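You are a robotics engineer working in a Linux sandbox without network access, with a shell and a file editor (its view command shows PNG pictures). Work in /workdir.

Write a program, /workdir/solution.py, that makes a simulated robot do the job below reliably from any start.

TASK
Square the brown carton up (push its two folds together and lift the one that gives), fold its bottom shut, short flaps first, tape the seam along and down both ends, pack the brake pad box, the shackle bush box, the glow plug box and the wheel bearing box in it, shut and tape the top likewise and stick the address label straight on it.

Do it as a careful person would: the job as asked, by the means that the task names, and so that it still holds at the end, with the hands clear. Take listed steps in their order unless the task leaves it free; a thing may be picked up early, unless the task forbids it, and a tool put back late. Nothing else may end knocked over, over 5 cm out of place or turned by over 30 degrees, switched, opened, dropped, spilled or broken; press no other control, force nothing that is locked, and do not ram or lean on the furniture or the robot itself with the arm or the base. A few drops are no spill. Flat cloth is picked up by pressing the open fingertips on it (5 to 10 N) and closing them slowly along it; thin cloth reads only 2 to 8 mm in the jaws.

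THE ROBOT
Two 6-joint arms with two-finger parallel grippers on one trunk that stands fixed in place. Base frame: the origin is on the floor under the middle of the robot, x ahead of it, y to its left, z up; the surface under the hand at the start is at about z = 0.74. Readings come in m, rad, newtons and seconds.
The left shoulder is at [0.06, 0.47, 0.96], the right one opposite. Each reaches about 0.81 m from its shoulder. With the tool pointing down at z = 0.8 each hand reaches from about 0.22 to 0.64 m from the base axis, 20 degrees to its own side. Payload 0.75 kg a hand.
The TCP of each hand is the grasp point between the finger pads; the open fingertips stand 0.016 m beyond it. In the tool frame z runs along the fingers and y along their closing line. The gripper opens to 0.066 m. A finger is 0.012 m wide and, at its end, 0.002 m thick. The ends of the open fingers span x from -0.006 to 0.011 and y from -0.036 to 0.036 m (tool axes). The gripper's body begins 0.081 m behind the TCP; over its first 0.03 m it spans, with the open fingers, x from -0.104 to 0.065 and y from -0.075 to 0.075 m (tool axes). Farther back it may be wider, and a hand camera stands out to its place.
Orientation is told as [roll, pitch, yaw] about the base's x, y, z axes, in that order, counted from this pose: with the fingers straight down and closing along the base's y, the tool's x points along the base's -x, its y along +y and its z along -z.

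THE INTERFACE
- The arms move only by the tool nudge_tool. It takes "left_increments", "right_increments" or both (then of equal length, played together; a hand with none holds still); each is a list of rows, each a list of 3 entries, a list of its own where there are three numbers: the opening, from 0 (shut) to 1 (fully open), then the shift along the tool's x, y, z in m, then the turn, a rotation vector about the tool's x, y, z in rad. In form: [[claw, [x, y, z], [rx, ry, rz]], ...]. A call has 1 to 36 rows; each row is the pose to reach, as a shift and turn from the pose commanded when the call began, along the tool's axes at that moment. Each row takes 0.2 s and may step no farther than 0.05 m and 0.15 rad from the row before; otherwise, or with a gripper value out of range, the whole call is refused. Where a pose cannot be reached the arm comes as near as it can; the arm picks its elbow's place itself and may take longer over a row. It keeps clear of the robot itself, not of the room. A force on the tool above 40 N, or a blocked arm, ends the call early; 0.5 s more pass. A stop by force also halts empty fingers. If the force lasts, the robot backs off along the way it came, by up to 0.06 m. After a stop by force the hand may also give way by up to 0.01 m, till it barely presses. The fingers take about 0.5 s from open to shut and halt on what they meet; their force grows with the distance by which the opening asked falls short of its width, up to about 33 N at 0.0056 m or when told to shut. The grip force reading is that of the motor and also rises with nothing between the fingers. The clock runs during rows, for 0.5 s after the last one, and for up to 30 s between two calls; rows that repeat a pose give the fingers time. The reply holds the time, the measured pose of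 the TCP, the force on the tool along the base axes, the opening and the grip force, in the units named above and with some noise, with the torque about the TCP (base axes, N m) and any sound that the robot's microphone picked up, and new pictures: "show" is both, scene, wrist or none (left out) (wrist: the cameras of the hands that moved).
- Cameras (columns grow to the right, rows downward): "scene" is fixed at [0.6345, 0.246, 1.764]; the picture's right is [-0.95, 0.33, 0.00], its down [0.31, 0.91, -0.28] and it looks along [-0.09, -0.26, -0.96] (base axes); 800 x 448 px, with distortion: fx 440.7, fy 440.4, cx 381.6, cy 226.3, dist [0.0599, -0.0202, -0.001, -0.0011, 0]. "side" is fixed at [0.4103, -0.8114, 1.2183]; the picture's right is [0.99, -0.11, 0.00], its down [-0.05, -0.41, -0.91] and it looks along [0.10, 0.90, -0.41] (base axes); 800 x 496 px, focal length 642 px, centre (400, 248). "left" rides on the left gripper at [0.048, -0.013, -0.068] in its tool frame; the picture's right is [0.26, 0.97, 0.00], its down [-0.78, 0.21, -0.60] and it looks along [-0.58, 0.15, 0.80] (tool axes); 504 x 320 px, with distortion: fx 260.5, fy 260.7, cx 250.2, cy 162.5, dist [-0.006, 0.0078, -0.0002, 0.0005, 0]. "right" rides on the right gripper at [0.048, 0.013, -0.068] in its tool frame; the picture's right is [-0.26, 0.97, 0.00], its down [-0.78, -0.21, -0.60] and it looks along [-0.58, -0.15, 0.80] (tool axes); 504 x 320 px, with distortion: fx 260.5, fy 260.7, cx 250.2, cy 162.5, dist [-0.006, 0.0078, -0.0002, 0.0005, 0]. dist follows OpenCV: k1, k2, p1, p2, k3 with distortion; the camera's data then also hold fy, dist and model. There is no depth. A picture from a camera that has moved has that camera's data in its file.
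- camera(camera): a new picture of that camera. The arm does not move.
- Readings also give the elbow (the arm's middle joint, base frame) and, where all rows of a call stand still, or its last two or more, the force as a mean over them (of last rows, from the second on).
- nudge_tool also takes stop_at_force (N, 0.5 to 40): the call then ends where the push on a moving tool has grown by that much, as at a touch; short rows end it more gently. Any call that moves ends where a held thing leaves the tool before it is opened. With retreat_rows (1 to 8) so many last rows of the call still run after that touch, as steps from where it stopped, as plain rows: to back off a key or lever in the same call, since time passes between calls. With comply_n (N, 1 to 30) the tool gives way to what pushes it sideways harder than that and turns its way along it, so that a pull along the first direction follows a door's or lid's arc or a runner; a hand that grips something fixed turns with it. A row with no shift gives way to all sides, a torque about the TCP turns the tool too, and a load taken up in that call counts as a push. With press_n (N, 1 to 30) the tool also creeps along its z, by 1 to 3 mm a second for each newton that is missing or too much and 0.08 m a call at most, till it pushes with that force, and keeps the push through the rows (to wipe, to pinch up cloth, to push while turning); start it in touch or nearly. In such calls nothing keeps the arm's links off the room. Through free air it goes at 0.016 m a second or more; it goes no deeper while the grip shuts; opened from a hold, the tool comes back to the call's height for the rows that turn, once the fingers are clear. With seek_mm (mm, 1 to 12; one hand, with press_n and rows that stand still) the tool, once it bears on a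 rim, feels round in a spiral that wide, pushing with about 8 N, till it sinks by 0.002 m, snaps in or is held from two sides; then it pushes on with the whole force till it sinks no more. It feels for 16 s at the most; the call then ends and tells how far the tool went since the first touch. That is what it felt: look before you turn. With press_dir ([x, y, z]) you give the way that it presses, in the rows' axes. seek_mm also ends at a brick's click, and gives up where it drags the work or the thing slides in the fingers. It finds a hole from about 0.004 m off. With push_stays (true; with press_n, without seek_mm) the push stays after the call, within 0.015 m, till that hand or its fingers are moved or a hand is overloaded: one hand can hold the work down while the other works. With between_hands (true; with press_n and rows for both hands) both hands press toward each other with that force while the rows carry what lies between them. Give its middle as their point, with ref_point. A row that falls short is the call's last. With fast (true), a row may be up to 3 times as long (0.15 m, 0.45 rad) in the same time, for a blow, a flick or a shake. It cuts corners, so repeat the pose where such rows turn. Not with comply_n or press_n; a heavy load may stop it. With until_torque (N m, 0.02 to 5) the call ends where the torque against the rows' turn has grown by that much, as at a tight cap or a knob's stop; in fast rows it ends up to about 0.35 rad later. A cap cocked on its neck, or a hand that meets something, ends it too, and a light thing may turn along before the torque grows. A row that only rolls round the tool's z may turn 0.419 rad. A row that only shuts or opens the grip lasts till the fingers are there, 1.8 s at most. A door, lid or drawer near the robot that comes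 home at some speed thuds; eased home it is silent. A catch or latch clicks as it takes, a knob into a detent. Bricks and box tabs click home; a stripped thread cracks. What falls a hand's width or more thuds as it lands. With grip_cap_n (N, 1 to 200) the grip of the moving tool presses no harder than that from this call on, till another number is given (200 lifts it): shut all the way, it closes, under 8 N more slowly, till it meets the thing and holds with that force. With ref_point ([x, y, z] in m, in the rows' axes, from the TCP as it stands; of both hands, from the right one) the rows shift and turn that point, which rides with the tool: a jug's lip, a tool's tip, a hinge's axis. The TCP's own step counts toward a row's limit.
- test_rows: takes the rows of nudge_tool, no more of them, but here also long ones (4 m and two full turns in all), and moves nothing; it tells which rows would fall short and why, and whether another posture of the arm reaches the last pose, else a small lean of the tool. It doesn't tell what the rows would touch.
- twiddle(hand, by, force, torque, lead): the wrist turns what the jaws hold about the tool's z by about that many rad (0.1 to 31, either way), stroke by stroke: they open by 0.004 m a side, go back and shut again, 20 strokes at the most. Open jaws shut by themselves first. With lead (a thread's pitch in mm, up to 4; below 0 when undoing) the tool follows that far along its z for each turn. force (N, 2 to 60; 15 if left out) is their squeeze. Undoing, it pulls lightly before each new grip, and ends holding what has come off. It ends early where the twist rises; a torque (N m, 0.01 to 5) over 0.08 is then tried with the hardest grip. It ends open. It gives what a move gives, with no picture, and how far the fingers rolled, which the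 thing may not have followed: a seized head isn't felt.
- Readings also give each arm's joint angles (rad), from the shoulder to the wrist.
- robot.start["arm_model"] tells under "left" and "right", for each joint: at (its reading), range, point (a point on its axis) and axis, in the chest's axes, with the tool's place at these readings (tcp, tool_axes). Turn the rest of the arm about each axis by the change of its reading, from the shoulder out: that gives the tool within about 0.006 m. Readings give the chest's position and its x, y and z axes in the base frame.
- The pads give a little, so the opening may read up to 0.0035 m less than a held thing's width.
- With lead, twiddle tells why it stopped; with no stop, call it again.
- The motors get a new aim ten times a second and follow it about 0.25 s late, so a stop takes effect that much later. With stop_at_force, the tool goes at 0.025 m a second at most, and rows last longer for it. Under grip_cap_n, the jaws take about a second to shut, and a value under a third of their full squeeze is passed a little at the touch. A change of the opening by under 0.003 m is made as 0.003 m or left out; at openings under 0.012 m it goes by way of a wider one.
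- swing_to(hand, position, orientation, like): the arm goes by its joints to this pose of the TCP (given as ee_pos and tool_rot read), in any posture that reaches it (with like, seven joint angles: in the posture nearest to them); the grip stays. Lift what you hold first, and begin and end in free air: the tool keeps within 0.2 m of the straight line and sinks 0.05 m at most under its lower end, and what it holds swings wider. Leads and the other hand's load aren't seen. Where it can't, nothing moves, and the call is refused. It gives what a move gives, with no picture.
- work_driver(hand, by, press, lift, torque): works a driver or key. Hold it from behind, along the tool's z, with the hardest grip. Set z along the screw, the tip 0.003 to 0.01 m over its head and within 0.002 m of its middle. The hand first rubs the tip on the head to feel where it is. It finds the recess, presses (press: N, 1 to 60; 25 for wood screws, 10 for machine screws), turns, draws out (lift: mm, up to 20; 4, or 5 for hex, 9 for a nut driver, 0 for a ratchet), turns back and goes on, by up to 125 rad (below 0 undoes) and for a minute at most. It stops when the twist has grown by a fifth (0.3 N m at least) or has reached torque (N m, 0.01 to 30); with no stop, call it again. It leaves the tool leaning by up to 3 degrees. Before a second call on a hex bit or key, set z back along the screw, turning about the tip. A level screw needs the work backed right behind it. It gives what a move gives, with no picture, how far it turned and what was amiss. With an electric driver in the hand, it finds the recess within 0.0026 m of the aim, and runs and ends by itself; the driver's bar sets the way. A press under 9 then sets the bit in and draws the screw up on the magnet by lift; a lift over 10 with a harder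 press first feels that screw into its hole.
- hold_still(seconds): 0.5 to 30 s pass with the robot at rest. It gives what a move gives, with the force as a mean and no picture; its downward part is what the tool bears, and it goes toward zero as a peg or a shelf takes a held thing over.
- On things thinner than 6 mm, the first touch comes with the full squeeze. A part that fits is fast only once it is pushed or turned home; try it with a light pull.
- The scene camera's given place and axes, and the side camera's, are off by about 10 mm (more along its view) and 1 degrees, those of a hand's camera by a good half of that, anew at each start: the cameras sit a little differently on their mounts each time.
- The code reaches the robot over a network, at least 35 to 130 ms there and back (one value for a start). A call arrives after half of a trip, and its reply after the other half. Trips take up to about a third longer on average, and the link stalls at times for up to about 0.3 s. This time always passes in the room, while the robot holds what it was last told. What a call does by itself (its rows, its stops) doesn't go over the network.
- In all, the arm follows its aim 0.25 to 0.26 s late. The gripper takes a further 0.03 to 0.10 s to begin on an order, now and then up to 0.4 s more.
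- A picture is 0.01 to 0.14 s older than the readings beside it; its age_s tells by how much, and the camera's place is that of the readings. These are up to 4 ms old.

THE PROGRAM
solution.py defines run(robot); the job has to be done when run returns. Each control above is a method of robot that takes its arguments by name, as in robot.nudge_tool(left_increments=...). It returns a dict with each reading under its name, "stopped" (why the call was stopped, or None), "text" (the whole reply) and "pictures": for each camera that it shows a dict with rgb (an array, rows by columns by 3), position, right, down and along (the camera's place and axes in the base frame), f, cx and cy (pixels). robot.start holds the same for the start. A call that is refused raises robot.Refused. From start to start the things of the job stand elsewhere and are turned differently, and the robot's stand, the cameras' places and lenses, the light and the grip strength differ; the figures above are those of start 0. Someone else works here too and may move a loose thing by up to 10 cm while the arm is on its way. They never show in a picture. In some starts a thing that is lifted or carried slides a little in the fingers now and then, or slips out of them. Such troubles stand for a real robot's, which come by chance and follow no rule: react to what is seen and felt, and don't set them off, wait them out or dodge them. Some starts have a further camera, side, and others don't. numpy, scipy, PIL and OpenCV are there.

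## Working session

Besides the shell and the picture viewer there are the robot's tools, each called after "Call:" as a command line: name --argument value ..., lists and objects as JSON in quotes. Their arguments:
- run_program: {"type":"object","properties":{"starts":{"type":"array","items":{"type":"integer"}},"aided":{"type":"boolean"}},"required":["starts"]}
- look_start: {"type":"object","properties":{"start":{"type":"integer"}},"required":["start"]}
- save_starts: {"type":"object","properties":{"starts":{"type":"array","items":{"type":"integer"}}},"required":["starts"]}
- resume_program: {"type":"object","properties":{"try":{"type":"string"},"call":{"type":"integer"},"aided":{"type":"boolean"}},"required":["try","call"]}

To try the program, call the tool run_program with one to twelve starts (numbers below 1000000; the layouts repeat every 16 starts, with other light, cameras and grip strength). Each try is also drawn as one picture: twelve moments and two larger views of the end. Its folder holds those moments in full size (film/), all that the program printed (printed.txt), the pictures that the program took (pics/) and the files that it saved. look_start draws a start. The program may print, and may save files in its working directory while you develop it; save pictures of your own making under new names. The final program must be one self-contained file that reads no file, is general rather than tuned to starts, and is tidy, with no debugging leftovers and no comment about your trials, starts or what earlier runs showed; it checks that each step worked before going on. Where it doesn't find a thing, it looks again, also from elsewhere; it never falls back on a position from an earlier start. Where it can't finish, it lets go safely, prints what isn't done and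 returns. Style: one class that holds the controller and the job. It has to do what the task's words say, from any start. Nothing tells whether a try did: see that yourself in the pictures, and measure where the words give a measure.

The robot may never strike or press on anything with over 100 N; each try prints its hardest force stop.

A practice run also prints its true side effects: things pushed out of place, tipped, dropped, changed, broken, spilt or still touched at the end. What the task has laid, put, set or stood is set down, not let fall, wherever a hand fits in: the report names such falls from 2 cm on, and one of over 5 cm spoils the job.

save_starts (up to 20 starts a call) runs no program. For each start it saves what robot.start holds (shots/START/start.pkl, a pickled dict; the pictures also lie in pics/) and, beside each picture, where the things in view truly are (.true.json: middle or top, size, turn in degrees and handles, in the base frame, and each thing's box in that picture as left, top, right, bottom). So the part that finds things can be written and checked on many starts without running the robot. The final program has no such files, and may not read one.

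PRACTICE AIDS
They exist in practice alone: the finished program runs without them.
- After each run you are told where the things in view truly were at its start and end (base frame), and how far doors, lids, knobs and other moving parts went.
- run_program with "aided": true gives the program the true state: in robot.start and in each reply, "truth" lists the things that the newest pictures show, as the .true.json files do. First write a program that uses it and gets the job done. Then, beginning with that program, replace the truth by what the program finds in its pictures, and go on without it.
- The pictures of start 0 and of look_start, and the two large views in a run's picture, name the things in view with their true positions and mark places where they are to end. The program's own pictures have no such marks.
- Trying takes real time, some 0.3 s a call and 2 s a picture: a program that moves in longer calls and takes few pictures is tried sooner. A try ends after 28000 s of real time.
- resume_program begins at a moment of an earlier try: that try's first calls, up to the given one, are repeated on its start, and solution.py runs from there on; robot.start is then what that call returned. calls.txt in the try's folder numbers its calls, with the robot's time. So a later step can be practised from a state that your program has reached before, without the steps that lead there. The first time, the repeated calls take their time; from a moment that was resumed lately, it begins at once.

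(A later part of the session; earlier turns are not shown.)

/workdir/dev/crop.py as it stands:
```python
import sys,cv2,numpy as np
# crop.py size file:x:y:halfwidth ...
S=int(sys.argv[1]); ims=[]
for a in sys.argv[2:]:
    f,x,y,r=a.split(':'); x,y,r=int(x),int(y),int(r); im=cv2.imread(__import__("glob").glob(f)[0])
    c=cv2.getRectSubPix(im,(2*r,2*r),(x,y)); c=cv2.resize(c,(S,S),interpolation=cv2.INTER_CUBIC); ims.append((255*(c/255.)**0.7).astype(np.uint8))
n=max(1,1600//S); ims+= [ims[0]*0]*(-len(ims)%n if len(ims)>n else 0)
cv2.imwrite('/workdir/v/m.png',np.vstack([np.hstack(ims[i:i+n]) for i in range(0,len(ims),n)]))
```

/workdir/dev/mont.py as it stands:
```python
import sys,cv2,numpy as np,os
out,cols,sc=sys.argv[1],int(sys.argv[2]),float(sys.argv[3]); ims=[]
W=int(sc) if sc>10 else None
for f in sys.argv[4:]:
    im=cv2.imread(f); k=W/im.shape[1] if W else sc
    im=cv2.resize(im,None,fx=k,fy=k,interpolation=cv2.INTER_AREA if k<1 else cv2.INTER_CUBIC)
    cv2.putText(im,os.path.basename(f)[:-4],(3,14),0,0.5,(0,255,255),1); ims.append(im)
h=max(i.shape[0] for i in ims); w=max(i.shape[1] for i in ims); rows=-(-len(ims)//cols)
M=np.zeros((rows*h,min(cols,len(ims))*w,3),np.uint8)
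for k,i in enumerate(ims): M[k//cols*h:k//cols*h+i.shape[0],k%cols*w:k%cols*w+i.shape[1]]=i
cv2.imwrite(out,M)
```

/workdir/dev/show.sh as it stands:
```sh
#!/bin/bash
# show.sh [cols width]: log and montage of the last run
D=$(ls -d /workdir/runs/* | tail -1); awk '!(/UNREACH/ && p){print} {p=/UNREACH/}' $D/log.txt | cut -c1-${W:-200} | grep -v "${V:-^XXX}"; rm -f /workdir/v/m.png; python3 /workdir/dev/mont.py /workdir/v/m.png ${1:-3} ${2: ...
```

```bash
cd /workdir; V='red tape' bash dev/show.sh 4 400
```

```text
124 t179  r:[0.552,-0.111,1.062] e[-2,2,0] F[-11,-6,-7] o0.022
    roller [ 0.54  -0.117  0.864] gz [-0.06 -1.   -0.02] lean 5 in tool [0.117 0.04  0.156] gx [0.56 0.05 0.82]
126 t180  r:[0.542,-0.111,1.059] e[-1,1,-4] F[18,5,-2] o0.022
    roller [ 0.53  -0.117  0.86 ] gz [-0.06 -1.   -0.02] lean 5 in tool [0.118 0.033 0.157] gx [0.56 0.01 0.83]
128 t182  r:[0.522,-0.108,1.117] e[-4,5,4] F[10,5,-1] o0.022
    roller [ 0.531 -0.111  0.917] gz [-0.03 -1.   -0.03] lean 11 in tool [0.119 0.031 0.157] gx [0.56 0.   0.83]
130 t186  r:[0.45,-0.104,1.131] e[-9,6,5] F[6,2,7] o0.022 heard: rip
    roller [ 0.463 -0.108  0.931] gz [-0.05 -1.   -0.03] lean 13 in tool [0.119 0.038 0.157] gx [0.57 0.04 0.82]
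SAVED 133
134 t188  r:[0.455,-0.104,1.131] e[-6,7,5] F[-5,-2,6] o0.022
135 t189  l:[0.37,-0.098,0.961] e[0,0,-1] F[4,-10,0] o0.000
136 t190  l:[0.371,-0.01,0.961] e[2,-2,-2] F[3,-7,0] o0.000
137 t193 swing q[0.76,0.52,1.4,0.97,0.77,-1.39] l:[0.41,-0.021,0.965] e[0,-1,0] F[-3,3,1] o0.000
138 t195  l:[0.411,-0.04,0.933] e[1,0,-2] F[4,-2,16] o0.000
139 t199  r:[0.337,-0.103,1.132] e[-8,4,8] F[4,2,8] o0.021 heard: rip, rip, rip
    roller [ 0.357 -0.107  0.93 ] gz [-0.05 -1.   -0.03] lean 15 in tool [0.121 0.046 0.155] gx [0.58 0.07 0.81]
141 t204  r:[0.189,-0.102,1.106] e[-7,3,9] F[3,2,10] o0.023 heard: rip, rip
    roller [ 0.302 -0.117  0.929] gz [-0.05 -1.   -0.02] lean 43 in tool [0.137 0.033 0.156] gx [ 0.62 -0.02  0.78]
SAVED 143
144 t208  r:[0.159,-0.097,1.027] e[8,7,17] F[-1,3,16] o0.033
    roller [ 0.342 -0.173  0.933] gz [-0.08 -0.9   0.42] lean 72 in tool [ 0.183 -0.012  0.119] gx [ 0.75 -0.22  0.63]
SAVED 146
```

View /workdir/v/m.png

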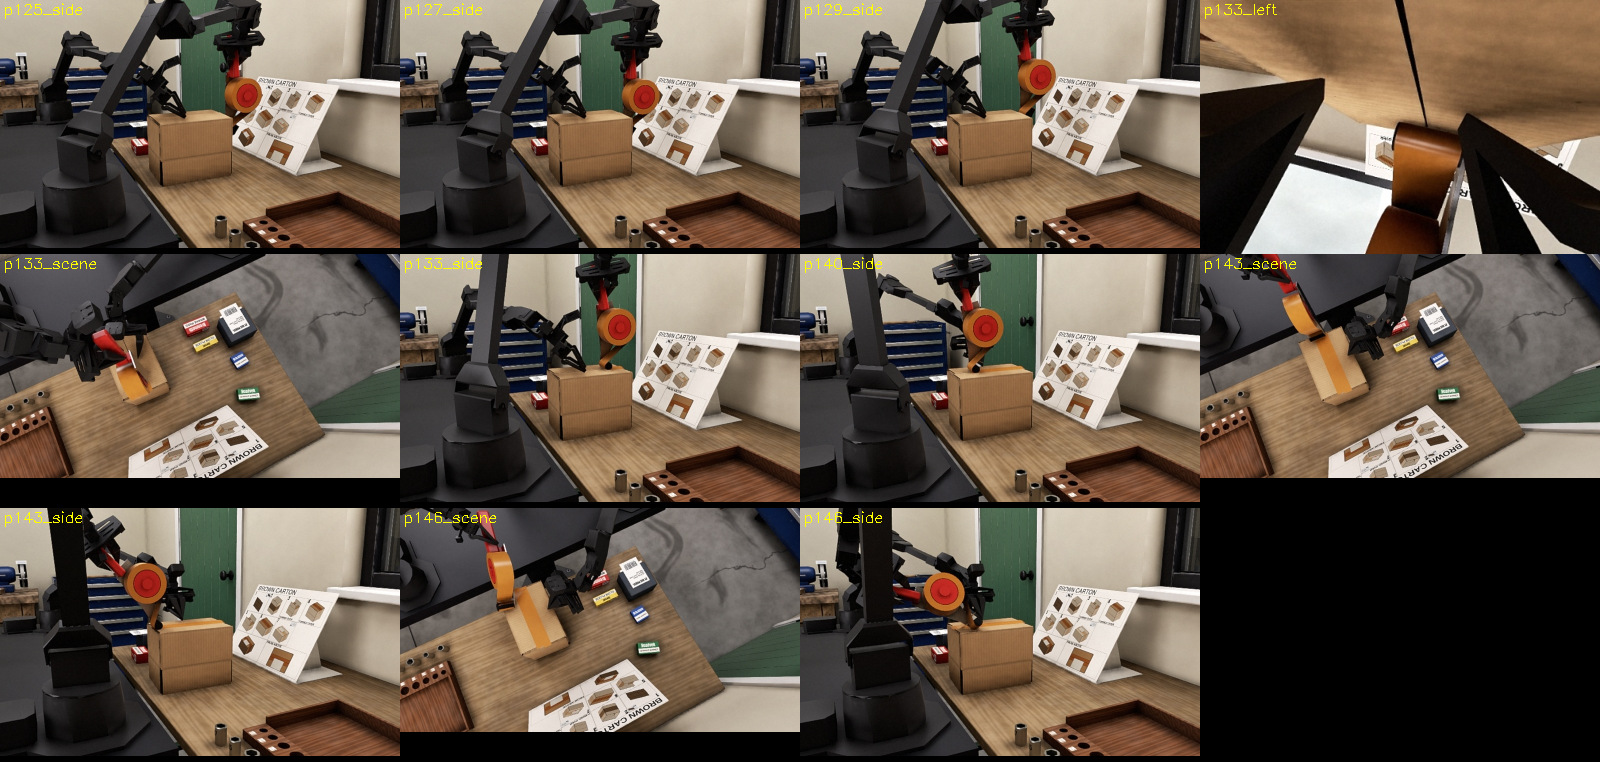

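```bash
cd /workdir; python3 dev/crop.py 400 'runs/076*/p146_scene.jpg:280:250:80' 'runs/073*/p147_scene.jpg:280:250:80' 'runs/076*/p127_side.jpg:480:230:50' 'runs/076*/p129_side.jpg:470:200:50' 'runs/072*/p125_side.jpg:480:230:50' 'runs/076*/p143_side.jpg:320:220:50' 'runs/076*/p140_side.jpg:350:210:50' 'runs/076*/p146_side.jpg:350:220:60'
```

```text
(no output)
```

View /workdir/v/m.png

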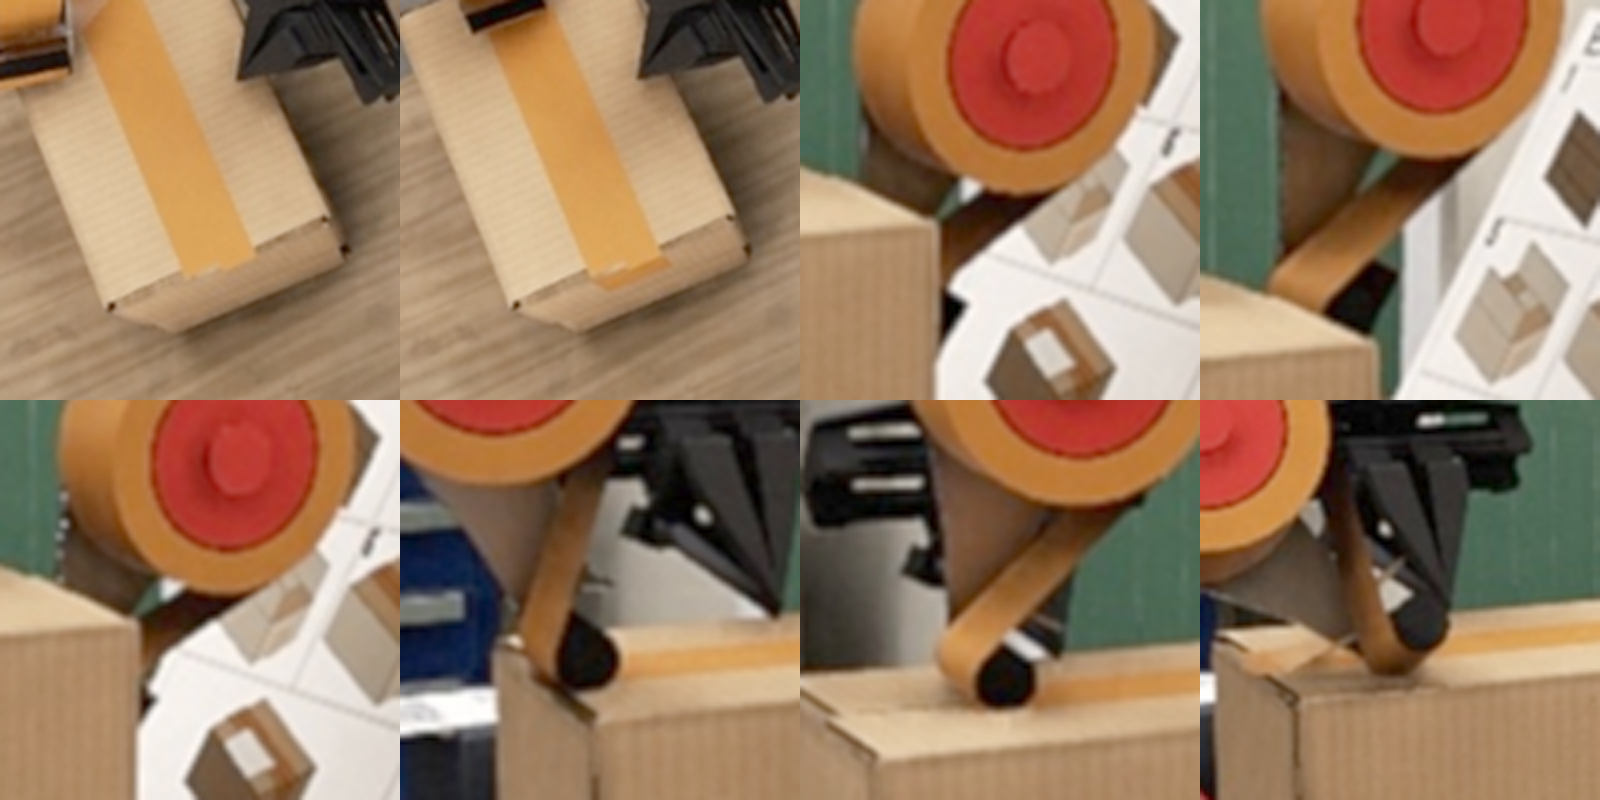

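```bash
cd /workdir; ls; ls runs | tail -15; cat solution.py; wc dev/*.py
```

```text
dev
pics
runs
shots
solution.py
start0
v
062_start12
063_start12
064_start12
065_start12
066_start12
067_start12
068_start12
069_start12
070_start12
071_start12
072_start12
073_start12
074_start12
075_start12
076_start12
import sys; sys.path.insert(0,'/workdir/dev')
from steps import *
def run(robot):
    b=Arm(robot); b.load('075',123)
    def look(*c): b.pic(*(c or ('side',))); gun_true(b); b.tell('tape ')
    G,ro=gun_frame(55); b.arm={'right':(ro,G@[0.055,0.018,0.0])}
    P=lambda x,z,l,F=0*Z:gun_pose([x,-0.108-(x-0.41)*0.035,z],l,F,d=55)
    def do(*w,step=0.008,**k): b.move({'right':list(w)},step=step,tstep=0.06,hold=1,**k)
    b.move({'right':[gun_pose([0.55,-0.30,0.86],8,d=55),P(0.548,0.868,8)]},step=0.02,tstep=0.08,hold=1); look()
    do(P(0.534,0.868,7,-5*X)); look('side')
    do(P(0.534,0.89,8,-4*X+3*Z),P(0.534,0.918,12,-3*X+4*Z)); look('side')
    do(P(0.534,0.934,15,-1*X+4*Z),P(0.527,0.94,16,-3*X+2*Z),P(0.515,0.938,16,-2*Z-4*X),P(0.50,0.932,16,-5*Z-4*X),P(0.48,0.932,16,-6*Z-4*X)); look('scene','left','side'); b.save()
    do(P(0.482,0.932,16,-8*Z))
    b.to('left',b.aim['left'][0]+[-0.02,0.01,0.03],g=0); b.to('left',b.aim['left'][0]+[0,0.09,0.0],g=0)
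    R=leaning(52,0,X); t=np.array([0.41,-0.047,0.918])-R@[0.0095,0,0.016]
    W=[(t+0.03*Z+0.02*Y,R,0),(t+0.005*Z,R,0),(t,R,0,-12*Z)]; start_way(b,'left',W); b.move({'left':W[1:]},step=0.01)
    F=-6*Z-4*X
    do(P(0.44,0.932,16,F),P(0.38,0.932,20,F)); look('side')
    do(P(0.30,0.932,42,F)); look('scene','side'); b.save()
    do(P(0.285,0.926,48,-5*Z-2*X),P(0.282,0.912,52,4*X-4*Z),P(0.282,0.865,52,4*X-4*Z)); look('scene','side'); b.save()
   35   114  2079 dev/base0.py
  247  1012 13589 dev/core.py
    8    33   527 dev/crop.py
   36   147  2162 dev/dry.py
   28   103  1719 dev/fric.py
   26   125  1722 dev/lay.py
   11    46   635 dev/mont.py
   10    42   847 dev/plot.py
  215   696 14294 dev/steps.py
   19    47  1059 dev/top.py
  635  2365 38633 total
```

```bash
cd /workdir; cat dev/core.py
```

```text
import numpy as np, cv2
from scipy.spatial.transform import Rotation as Rot

HANDS = ("left", "right")
DOWN = np.diag([-1.0, 1.0, -1.0])
LINK_TO_TOOL = np.array([[0.0, 0, 1], [0, 1, 0], [-1, 0, 0]])
X, Y, Z = np.eye(3)
rad = np.radians
def unit(v):
    v = np.asarray(v, float)
    return v / np.linalg.norm(v)
def turn(axis, angle):
    return Rot.from_rotvec(unit(axis) * angle).as_matrix()
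def rotvec(R):
    return Rot.from_matrix(R).as_rotvec()
def tool_axes(z, y):
    z = unit(z); y = unit(np.asarray(y, float) - z * np.dot(y, z))
    return np.column_stack([np.cross(y, z), y, z])
def rpy2R(r): return Rot.from_euler('xyz', r).as_matrix() @ DOWN
def R2rpy(R): return Rot.from_matrix(R @ DOWN).as_euler('xyz')
def Rx(a): c,s=np.cos(a),np.sin(a); return np.array([[1,0,0],[0,c,-s],[0,s,c]])
def Ry(a): c,s=np.cos(a),np.sin(a); return np.array([[c,0,s],[0,1,0],[-s,0,c]])
def Rz(a): c,s=np.cos(a),np.sin(a); return np.array([[c,-s,0],[s,c,0],[0,0,1]])
SH={'left':np.array([0.06,0.47,0.96]),'right':np.array([0.06,-0.47,0.96])}
LO=np.array([-3.054,-1.815,0.035,-3.054,-1.8326,-3.054]); HI=np.array([3.054,1.2217,3.1067,3.054,2.199,3.054])
def sgn(h): return np.array([-1,1,1,-1,1,-1.]) if h=='left' else np.ones(6)
def q6(q7): return np.delete(np.array(q7,float),2)
def fk(h,q,full=False):
    a=q*sgn(h); R=Rz(a[0])@Ry(a[1]); e=SH[h]+R@[0.06,0,0.3]; R=R@Ry(a[2]-np.pi/2); w=e+R@[0.3,0,0]
    R=R@Rx(a[3])@Ry(a[4])@Rx(a[5])@LINK_TO_TOOL
    return (w+0.1997*R[:,2],R,e,w) if full else (w+0.1997*R[:,2],R)
def ik_all(h,p,R):
    w=p-0.1997*R[:,2]-SH[h]; a0=np.arctan2(w[1],w[0]); r=np.hypot(w[0],w[1]); d=np.hypot(r,w[2]); L1=np.hypot(0.06,0.3); L2=0.3
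    if d>L1+L2-1e-4: return []
    A=np.arccos((L1*L1+d*d-L2*L2)/(2*L1*d)); B=np.arccos((L1*L1+L2*L2-d*d)/(2*L1*L2))
    lean=np.arctan2(r,w[2])-A; a1=lean-np.arctan2(0.06,0.3); a2=np.pi-B+np.arctan2(0.06,0.3)
    M=(Rz(a0)@Ry(a1+a2-np.pi/2)).T@R@LINK_TO_TOOL.T
    out=[]
    for s in (1,-1):
        a4=s*np.arccos(np.clip(M[0,0],-1,1)); a3=np.arctan2(s*M[1,0],-s*M[2,0]); a5=np.arctan2(s*M[0,1],s*M[0,2])
        out.append(np.array([a0,a1,a2,a3,a4,a5])*sgn(h))
    return out
def margin(q): return min((q-LO).min(),(HI-q).min())
def ik(h,p,R,near=None):
    S=[q for q in ik_all(h,np.array(p,float),R) if margin(q)>0]
    if not S: return None
    near=np.array([0,0,0,0,1,0]) if near is None else near
    return min(S,key=lambda q:np.abs(q-near)[3:].sum())

class Core:
    def __init__(s,robot):
        s.robot=robot; s.last=robot.start; s.calls=0
        s.cmd={h:s.pose(h) for h in HANDS}; s.grip={h:1.0 for h in HANDS}; s.truth={t['name'].replace('brown carton ',''):t for t in robot.start.get('truth',[])}; s.known=dict(s.truth)
    def pose(s,h): return np.array(s.last[h+'_ee_pos']),rpy2R(s.last[h+'_tool_rot'])
    def joints(s,h): return q6(s.last[h+'_joint angles'])
    def force(s,h): return np.array(s.last[h+'_ft_force'])
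    def call(s,name,**kw):
        r=getattr(s.robot,name)(**kw); s.calls+=1
        if 'clock' in r: s.last=r
        if 'truth' in r and r.get('pictures'):
            s.truth={t['name'].replace('brown carton ',''):t for t in r['truth']}; s.known.update(s.truth)
        return r
    def notes(s): return [l for l in s.last['text'].split('\n') if not l.startswith(('left_','right_','chest','clock','left joints','right joints','stops so'))]
    def follow(s,ways,step=0.04,tstep=0.14,hold=0,tag='',**kw):
        """ways: {hand:[(p,R[,g]),...]} equal length lists"""
        hs=list(ways); cur={h:s.cmd[h] for h in hs}; g={h:s.grip[h] for h in hs}; rows={h:[] for h in hs}
        for k in range(len(ways[hs[0]])):
            n=1; seg={}
            for h in hs:
                w=ways[h][k]; p=cur[h][0] if w[0] is None else np.array(w[0],float); R=cur[h][1] if w[1] is None else w[1]
                if len(w)>2 and w[2] is not None: g[h]=w[2]
                rv=rotvec(R@cur[h][1].T); seg[h]=(p,R,rv)
                n=max(n,int(np.ceil(np.linalg.norm(p-cur[h][0])/step-1e-6)),int(np.ceil(np.linalg.norm(rv)/tstep-1e-6)))
            for h in hs:
                p,R,rv=seg[h]
                for i in range(1,n+1): rows[h].append((cur[h][0]+(p-cur[h][0])*i/n,Rot.from_rotvec(rv*i/n).as_matrix()@cur[h][1],g[h]))
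                cur[h]=(p,R)
        for h in hs: rows[h]+=[rows[h][-1]]*hold
        N=len(rows[hs[0]]); i=0
        while i<N:
            j=min(N,i+36)
            for h in hs:
                for k in range(i,j):
                    if np.linalg.norm(rotvec(s.cmd[h][1].T@rows[h][k][1]))>2.9: j=k; break
            args=dict(kw)
            if j<N: args.pop('show',None)
            for h in hs:
                p0,Ra=s.cmd[h]
                args[h+'_increments']=[[float(gg),[float(x) for x in Ra.T@(p-p0)],[float(x) for x in rotvec(Ra.T@R)]] for p,R,gg in rows[h][i:j]]
            r=s.call('nudge_tool',**args)
            bad=r['stopped'] or 'out of reach' in r['text']
            for h in hs:
                pm,Rm=s.pose(h)
                if bad and 'measured one' in r['text']: s.cmd[h]=(pm,Rm)
                elif bad:
                    P=[s.cmd[h]]+[x[:2] for x in rows[h][i:j]]; best=None
                    for a,b in zip(P[:-1],P[1:]):
                        d=b[0]-a[0]; t=np.clip(np.dot(pm-a[0],d)/max(d@d,1e-12),0,1); c=a[0]+t*d
                        e=np.linalg.norm(c-pm)+0.1*np.linalg.norm(rotvec(Rm@b[1].T))
                        if best is None or e<best[0]: best=(e,c,Rot.from_rotvec(rotvec(b[1]@a[1].T)*t).as_matrix()@a[1])
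                    s.cmd[h]=best[1:]
                else: s.cmd[h]=rows[h][j-1][:2]
                s.grip[h]=rows[h][j-1][2]
                if 'press_n' in kw and not bad:
                    d=s.cmd[h][1]@np.array(kw.get('press_dir',Z),float); s.cmd[h]=(s.cmd[h][0]+d*(np.dot(pm-s.cmd[h][0],d)+kw['press_n']/1500),s.cmd[h][1])
            i=j
            if bad: break
        s.report(hs,tag)
        return s.last
    def report(s,hs,tag=''):
        o=f'{s.calls} t{s.last["clock"]:.0f} {tag}'
        for h in hs:
            pm,Rm=s.pose(h); o+=f' {h[0]}:{np.round(pm,3).tolist()} e{np.round((pm-s.cmd[h][0])*1000).astype(int).tolist()} F{np.round(s.force(h)).astype(int).tolist()} o{s.last[h+"_opening"]:.4f}'
        n=s.notes()
        s.say(o,*[x[:110] for x in n])
        import pickle
        with open('log.pkl','ab') as f: pickle.dump((s.calls,tag,dict(s.cmd),{k:v for k,v in s.last.items() if k not in('pictures','text')}),f)
    def say(s,*a):
        with open('log.txt','a') as f: print(*a,file=f)
    def save(s):
        import pickle
        pickle.dump({k:v for k,v in s.__dict__.items() if k not in('robot','last')},open(f'state{s.calls}.pkl','wb')); s.say('SAVED',s.calls)
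    def load(s,run,n):
        import pickle,glob
        s.__dict__.update(pickle.load(open(glob.glob(f'/workdir/runs/{run}*/state{n}.pkl')[0],'rb'))); s.calls=n
    def go(s,h,p=None,R=None,g=None,**kw): return s.follow({h:[(p,R,g)]},**kw)
    def by(s,h,d,**kw): return s.go(h,s.cmd[h][0]+d,**kw)
    def swing(s,h,p,R,like=None):
        kw={}
        if like is None: like=ik(h,p,R)
        if like is not None: kw['like']=[float(x) for x in np.insert(like,2,0)]
        s.call('swing_to',hand=h,position=[float(x) for x in p],orientation=[float(x) for x in R2rpy(R)],**kw)
        s.cmd[h]=(np.array(p,float),R); s.report([h],'swing q'+str(np.round(s.joints(h),2).tolist()))
    def settle(s,h,p,R=None,n=2,tol=0.0012):
        for _ in range(n):
            pm,Rm=s.pose(h)
            if np.linalg.norm(pm-p)<tol: break
            s.go(h,s.cmd[h][0]+(p-pm),None if R is None else R@Rm.T@s.cmd[h][1])
    def pic(s,*cams):
        out={c:s.call('camera',camera=c)['pictures'][c] for c in cams}
        for c,p in out.items(): cv2.imwrite(f'p{s.calls:03d}_{c}.jpg',p['rgb'][:,:,::-1])
        return out
    def tell(s,*keys):
        for n,t in s.truth.items():
            if any(k in n for k in keys) or not keys:
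                s.say('   ',n,t.get('centre',t.get('top')),*[f'{k}={t[k]}' for k in ('now','yaw','tilt') if k in t])
    def theta(s):
        for n in ('left wall','right wall'):
            if n in s.truth: return s.truth[n]['now']
        if 'back wall' in s.truth: return 180-s.truth['back wall']['now']
        return -1
    def flat(s):
        t=s.known['brown carton']; a=rad(t['yaw']); u=-np.array([np.cos(a),np.sin(a),0]); c=np.array(t['centre']); c[2]=0.74
        return c+0.11*u,u,np.cross(u,Z)
    def angles(s):
        s.say('    ',' '.join(''.join(w[0] for w in n.split())+'=%.0f'%t['now'] for n,t in sorted(s.truth.items(),key=lambda x:x[0].split()[1:]+[x[0]]) if 'now' in t),*[(t['centre'],t['yaw'],t['tilt']) for n,t in s.truth.items() if n=='brown carton'])

def jac(h,q):
    p,R=fk(h,q); J=np.zeros((6,6))
    for i in range(6):
        d=np.zeros(6); d[i]=1e-5; p2,R2=fk(h,q+d); J[:3,i]=(p2-p)/1e-5; J[3:,i]=rotvec(R2@R.T)/1e-5
    return J
def readlog(run):
    import pickle,glob
    out=[]
    with open(glob.glob(f'/workdir/runs/{run}*/log.pkl')[0],'rb') as f:
        while True:
            try: out.append(pickle.load(f))
            except EOFError: return out
KJ=np.array([75.,250,220,50,110,15])
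def lean(h,p,R,F,near=None):
    """command that makes the tool at (p,R) push with F"""
    q=ik(h,p,R,near)
    if q is None: return p,R
    J=jac(h,q); d=J@((J[:3].T@F)/KJ)
    return p+d[:3],Rot.from_rotvec(d[3:]).as_matrix()@R
def fromlog(b,run,n):
    e=[x for x in readlog(run) if x[0]<=n][-1]; b.cmd=e[2]; b.calls=n
    for h in HANDS: b.grip[h]=0.0 if b.last[h+'_gripper_force']>8 else min(1,b.last[h+'_opening']/0.0659)

MASS=9.81*np.array([0.9,0.6,0.9])
def grav(h,q):
    def U(q):
        p,R,e,w=fk(h,q,True); return MASS@[e[2],w[2],(w+0.07*R[:,2])[2]]
    U0=U(q); return np.array([(U(q+1e-5*np.eye(6)[i])-U0)/1e-5 for i in range(6)])
SAG=np.array([0,2.1,2.3,15,8,0])*1e-3; FR0=np.array([4.3,2.5,9.0,4,3.3,7])*1e-3; FR1=np.array([0,1.2,0.1,0,0,0])*1e-3
class Arm(Core):
    """moves with feed-forward for sag, friction and force; aim[h]=(p,R,F) is the wanted state"""
    def __init__(s,robot):
        super().__init__(robot); s.reset()
        for h in HANDS:
            q=s.joints(h); s.cmd[h]=(fk(h,q+SAG*grav(h,q))[0],DOWN.copy())
    def reset(s):
        s.aim={h:(*s.pose(h),np.zeros(3)) for h in HANDS}; s.q={h:ik(h,*s.pose(h),s.joints(h)) for h in HANDS}; s.side={h:np.zeros(6) for h in HANDS}; s.weight=getattr(s,'weight',{h:0 for h in HANDS})
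    def command(s,h,p,R,F):
        q=ik(h,p,R,s.q[h])
        if q is None: s.say('   UNREACHABLE',h,np.round(p,3)); return p,R
        s.side[h]=np.clip(s.side[h]+(q-s.q[h])/0.003,-1,1); s.q[h]=q; G=grav(h,q)
        J=jac(h,q); arm=getattr(s,'arm',{}).get(h,(0*Z,0*Z)); M=np.cross(R@arm[0],F)+np.cross(R@arm[1],s.weight[h]*Z)
        return fk(h,q+SAG*G+s.side[h]*(FR0+FR1*abs(G))+(J[:3].T@(F+s.weight[h]*Z)+J[3:].T@M)/KJ)
    def move(s,ways,step=0.03,tstep=0.12,hold=0,tag='',**kw):
        """ways: {hand:[(p,R[,g[,F]]),...]}"""
        hs=list(ways); out={h:[] for h in hs}
        for k in range(len(ways[hs[0]])):
            n=1; seg={}
            for h in hs:
                w=list(ways[h][k])+[None]*4; a=s.aim[h]
                p=a[0] if w[0] is None else np.array(w[0],float); R=a[1] if w[1] is None else w[1]; F=np.zeros(3) if w[3] is None else np.array(w[3],float); rv=rotvec(R@a[1].T)
                seg[h]=(p,R,F,rv,w[2]); n=max(n,*(int(np.ceil(x-1e-6)) for x in (np.linalg.norm(p-a[0])/step,np.linalg.norm(rv)/tstep,np.linalg.norm(F-a[2])/4)))
            for h in hs:
                p,R,F,rv,g=seg[h]; a=s.aim[h]
                for i in range(1,n+1): t=i/n; out[h].append((*s.command(h,a[0]+(p-a[0])*t,Rot.from_rotvec(rv*t).as_matrix()@a[1],a[2]+(F-a[2])*t),g))
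                s.aim[h]=(p,R,F)
        r=s.follow(out,step=0.049,tstep=0.148,hold=hold,tag=tag,**kw)
        if r['stopped'] or 'out of reach' in r['text']:
            for h in hs: s.aim[h]=(*s.pose(h),np.zeros(3)); s.q[h]=s.joints(h)
        return r
    def to(s,h,p=None,R=None,g=None,F=None,**kw): return s.move({h:[(p,R,g,F)]},**kw)
    def report(s,hs,tag=''):
        o=f'{s.calls} t{s.last["clock"]:.0f} {tag}'
        for h in hs:
            pm,Rm=s.pose(h); o+=f' {h[0]}:{np.round(pm,3).tolist()} e{np.round((pm-s.aim[h][0])*1000).astype(int).tolist()} F{np.round(s.force(h)).astype(int).tolist()} o{s.last[h+"_opening"]:.3f}'
        s.say(o.replace(', ',','),*[x[:110] for x in s.notes()])
    def swing(s,h,p,R,like=None):
        q=ik(h,p,R,like); s.side[h]=np.sign(q-s.q[h]); s.q[h]=q; s.aim[h]=(np.array(p,float),R,np.zeros(3))
        pc,Rc=s.command(h,p,R,np.zeros(3)); Core.swing(s,h,pc,Rc,q)
    def load(s,run,n):
        s.aim=None; Core.load(s,run,n)
        if s.aim is None: s.reset()

def dense(way,step=0.02,tstep=0.08):
    out=[way[0][:2]]
    for a,b in zip(way[:-1],way[1:]):
        rv=rotvec(b[1]@a[1].T); n=max(1,int(np.linalg.norm(b[0]-a[0])/step)+1,int(np.linalg.norm(rv)/tstep)+1)
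        out+=[(a[0]+(b[0]-a[0])*i/n,Rot.from_rotvec(rv*i/n).as_matrix()@a[1]) for i in range(1,n+1)]
    return out
def branches(h,way):
    """(score, q0, margin, least wrist bend, biggest step) of each wrist posture along the way"""
    P=dense(way); out=[]
    for q0 in ik_all(h,*P[0]):
        q=q0; m=margin(q); bend=abs(q[4]); jump=0
        for p,R in P[1:]:
            S=ik_all(h,p,R)
            if not S: m=-9; break
            n=min(S,key=lambda x:np.abs(x-q).sum()); jump=max(jump,np.abs(n-q).max()); q=n; m=min(m,margin(q)); bend=min(bend,abs(q[4]))
        out.append((min(m,bend,0.5)-(jump>1),q0,m,bend,jump,q))
    return sorted(out,key=lambda x:-x[0])
```

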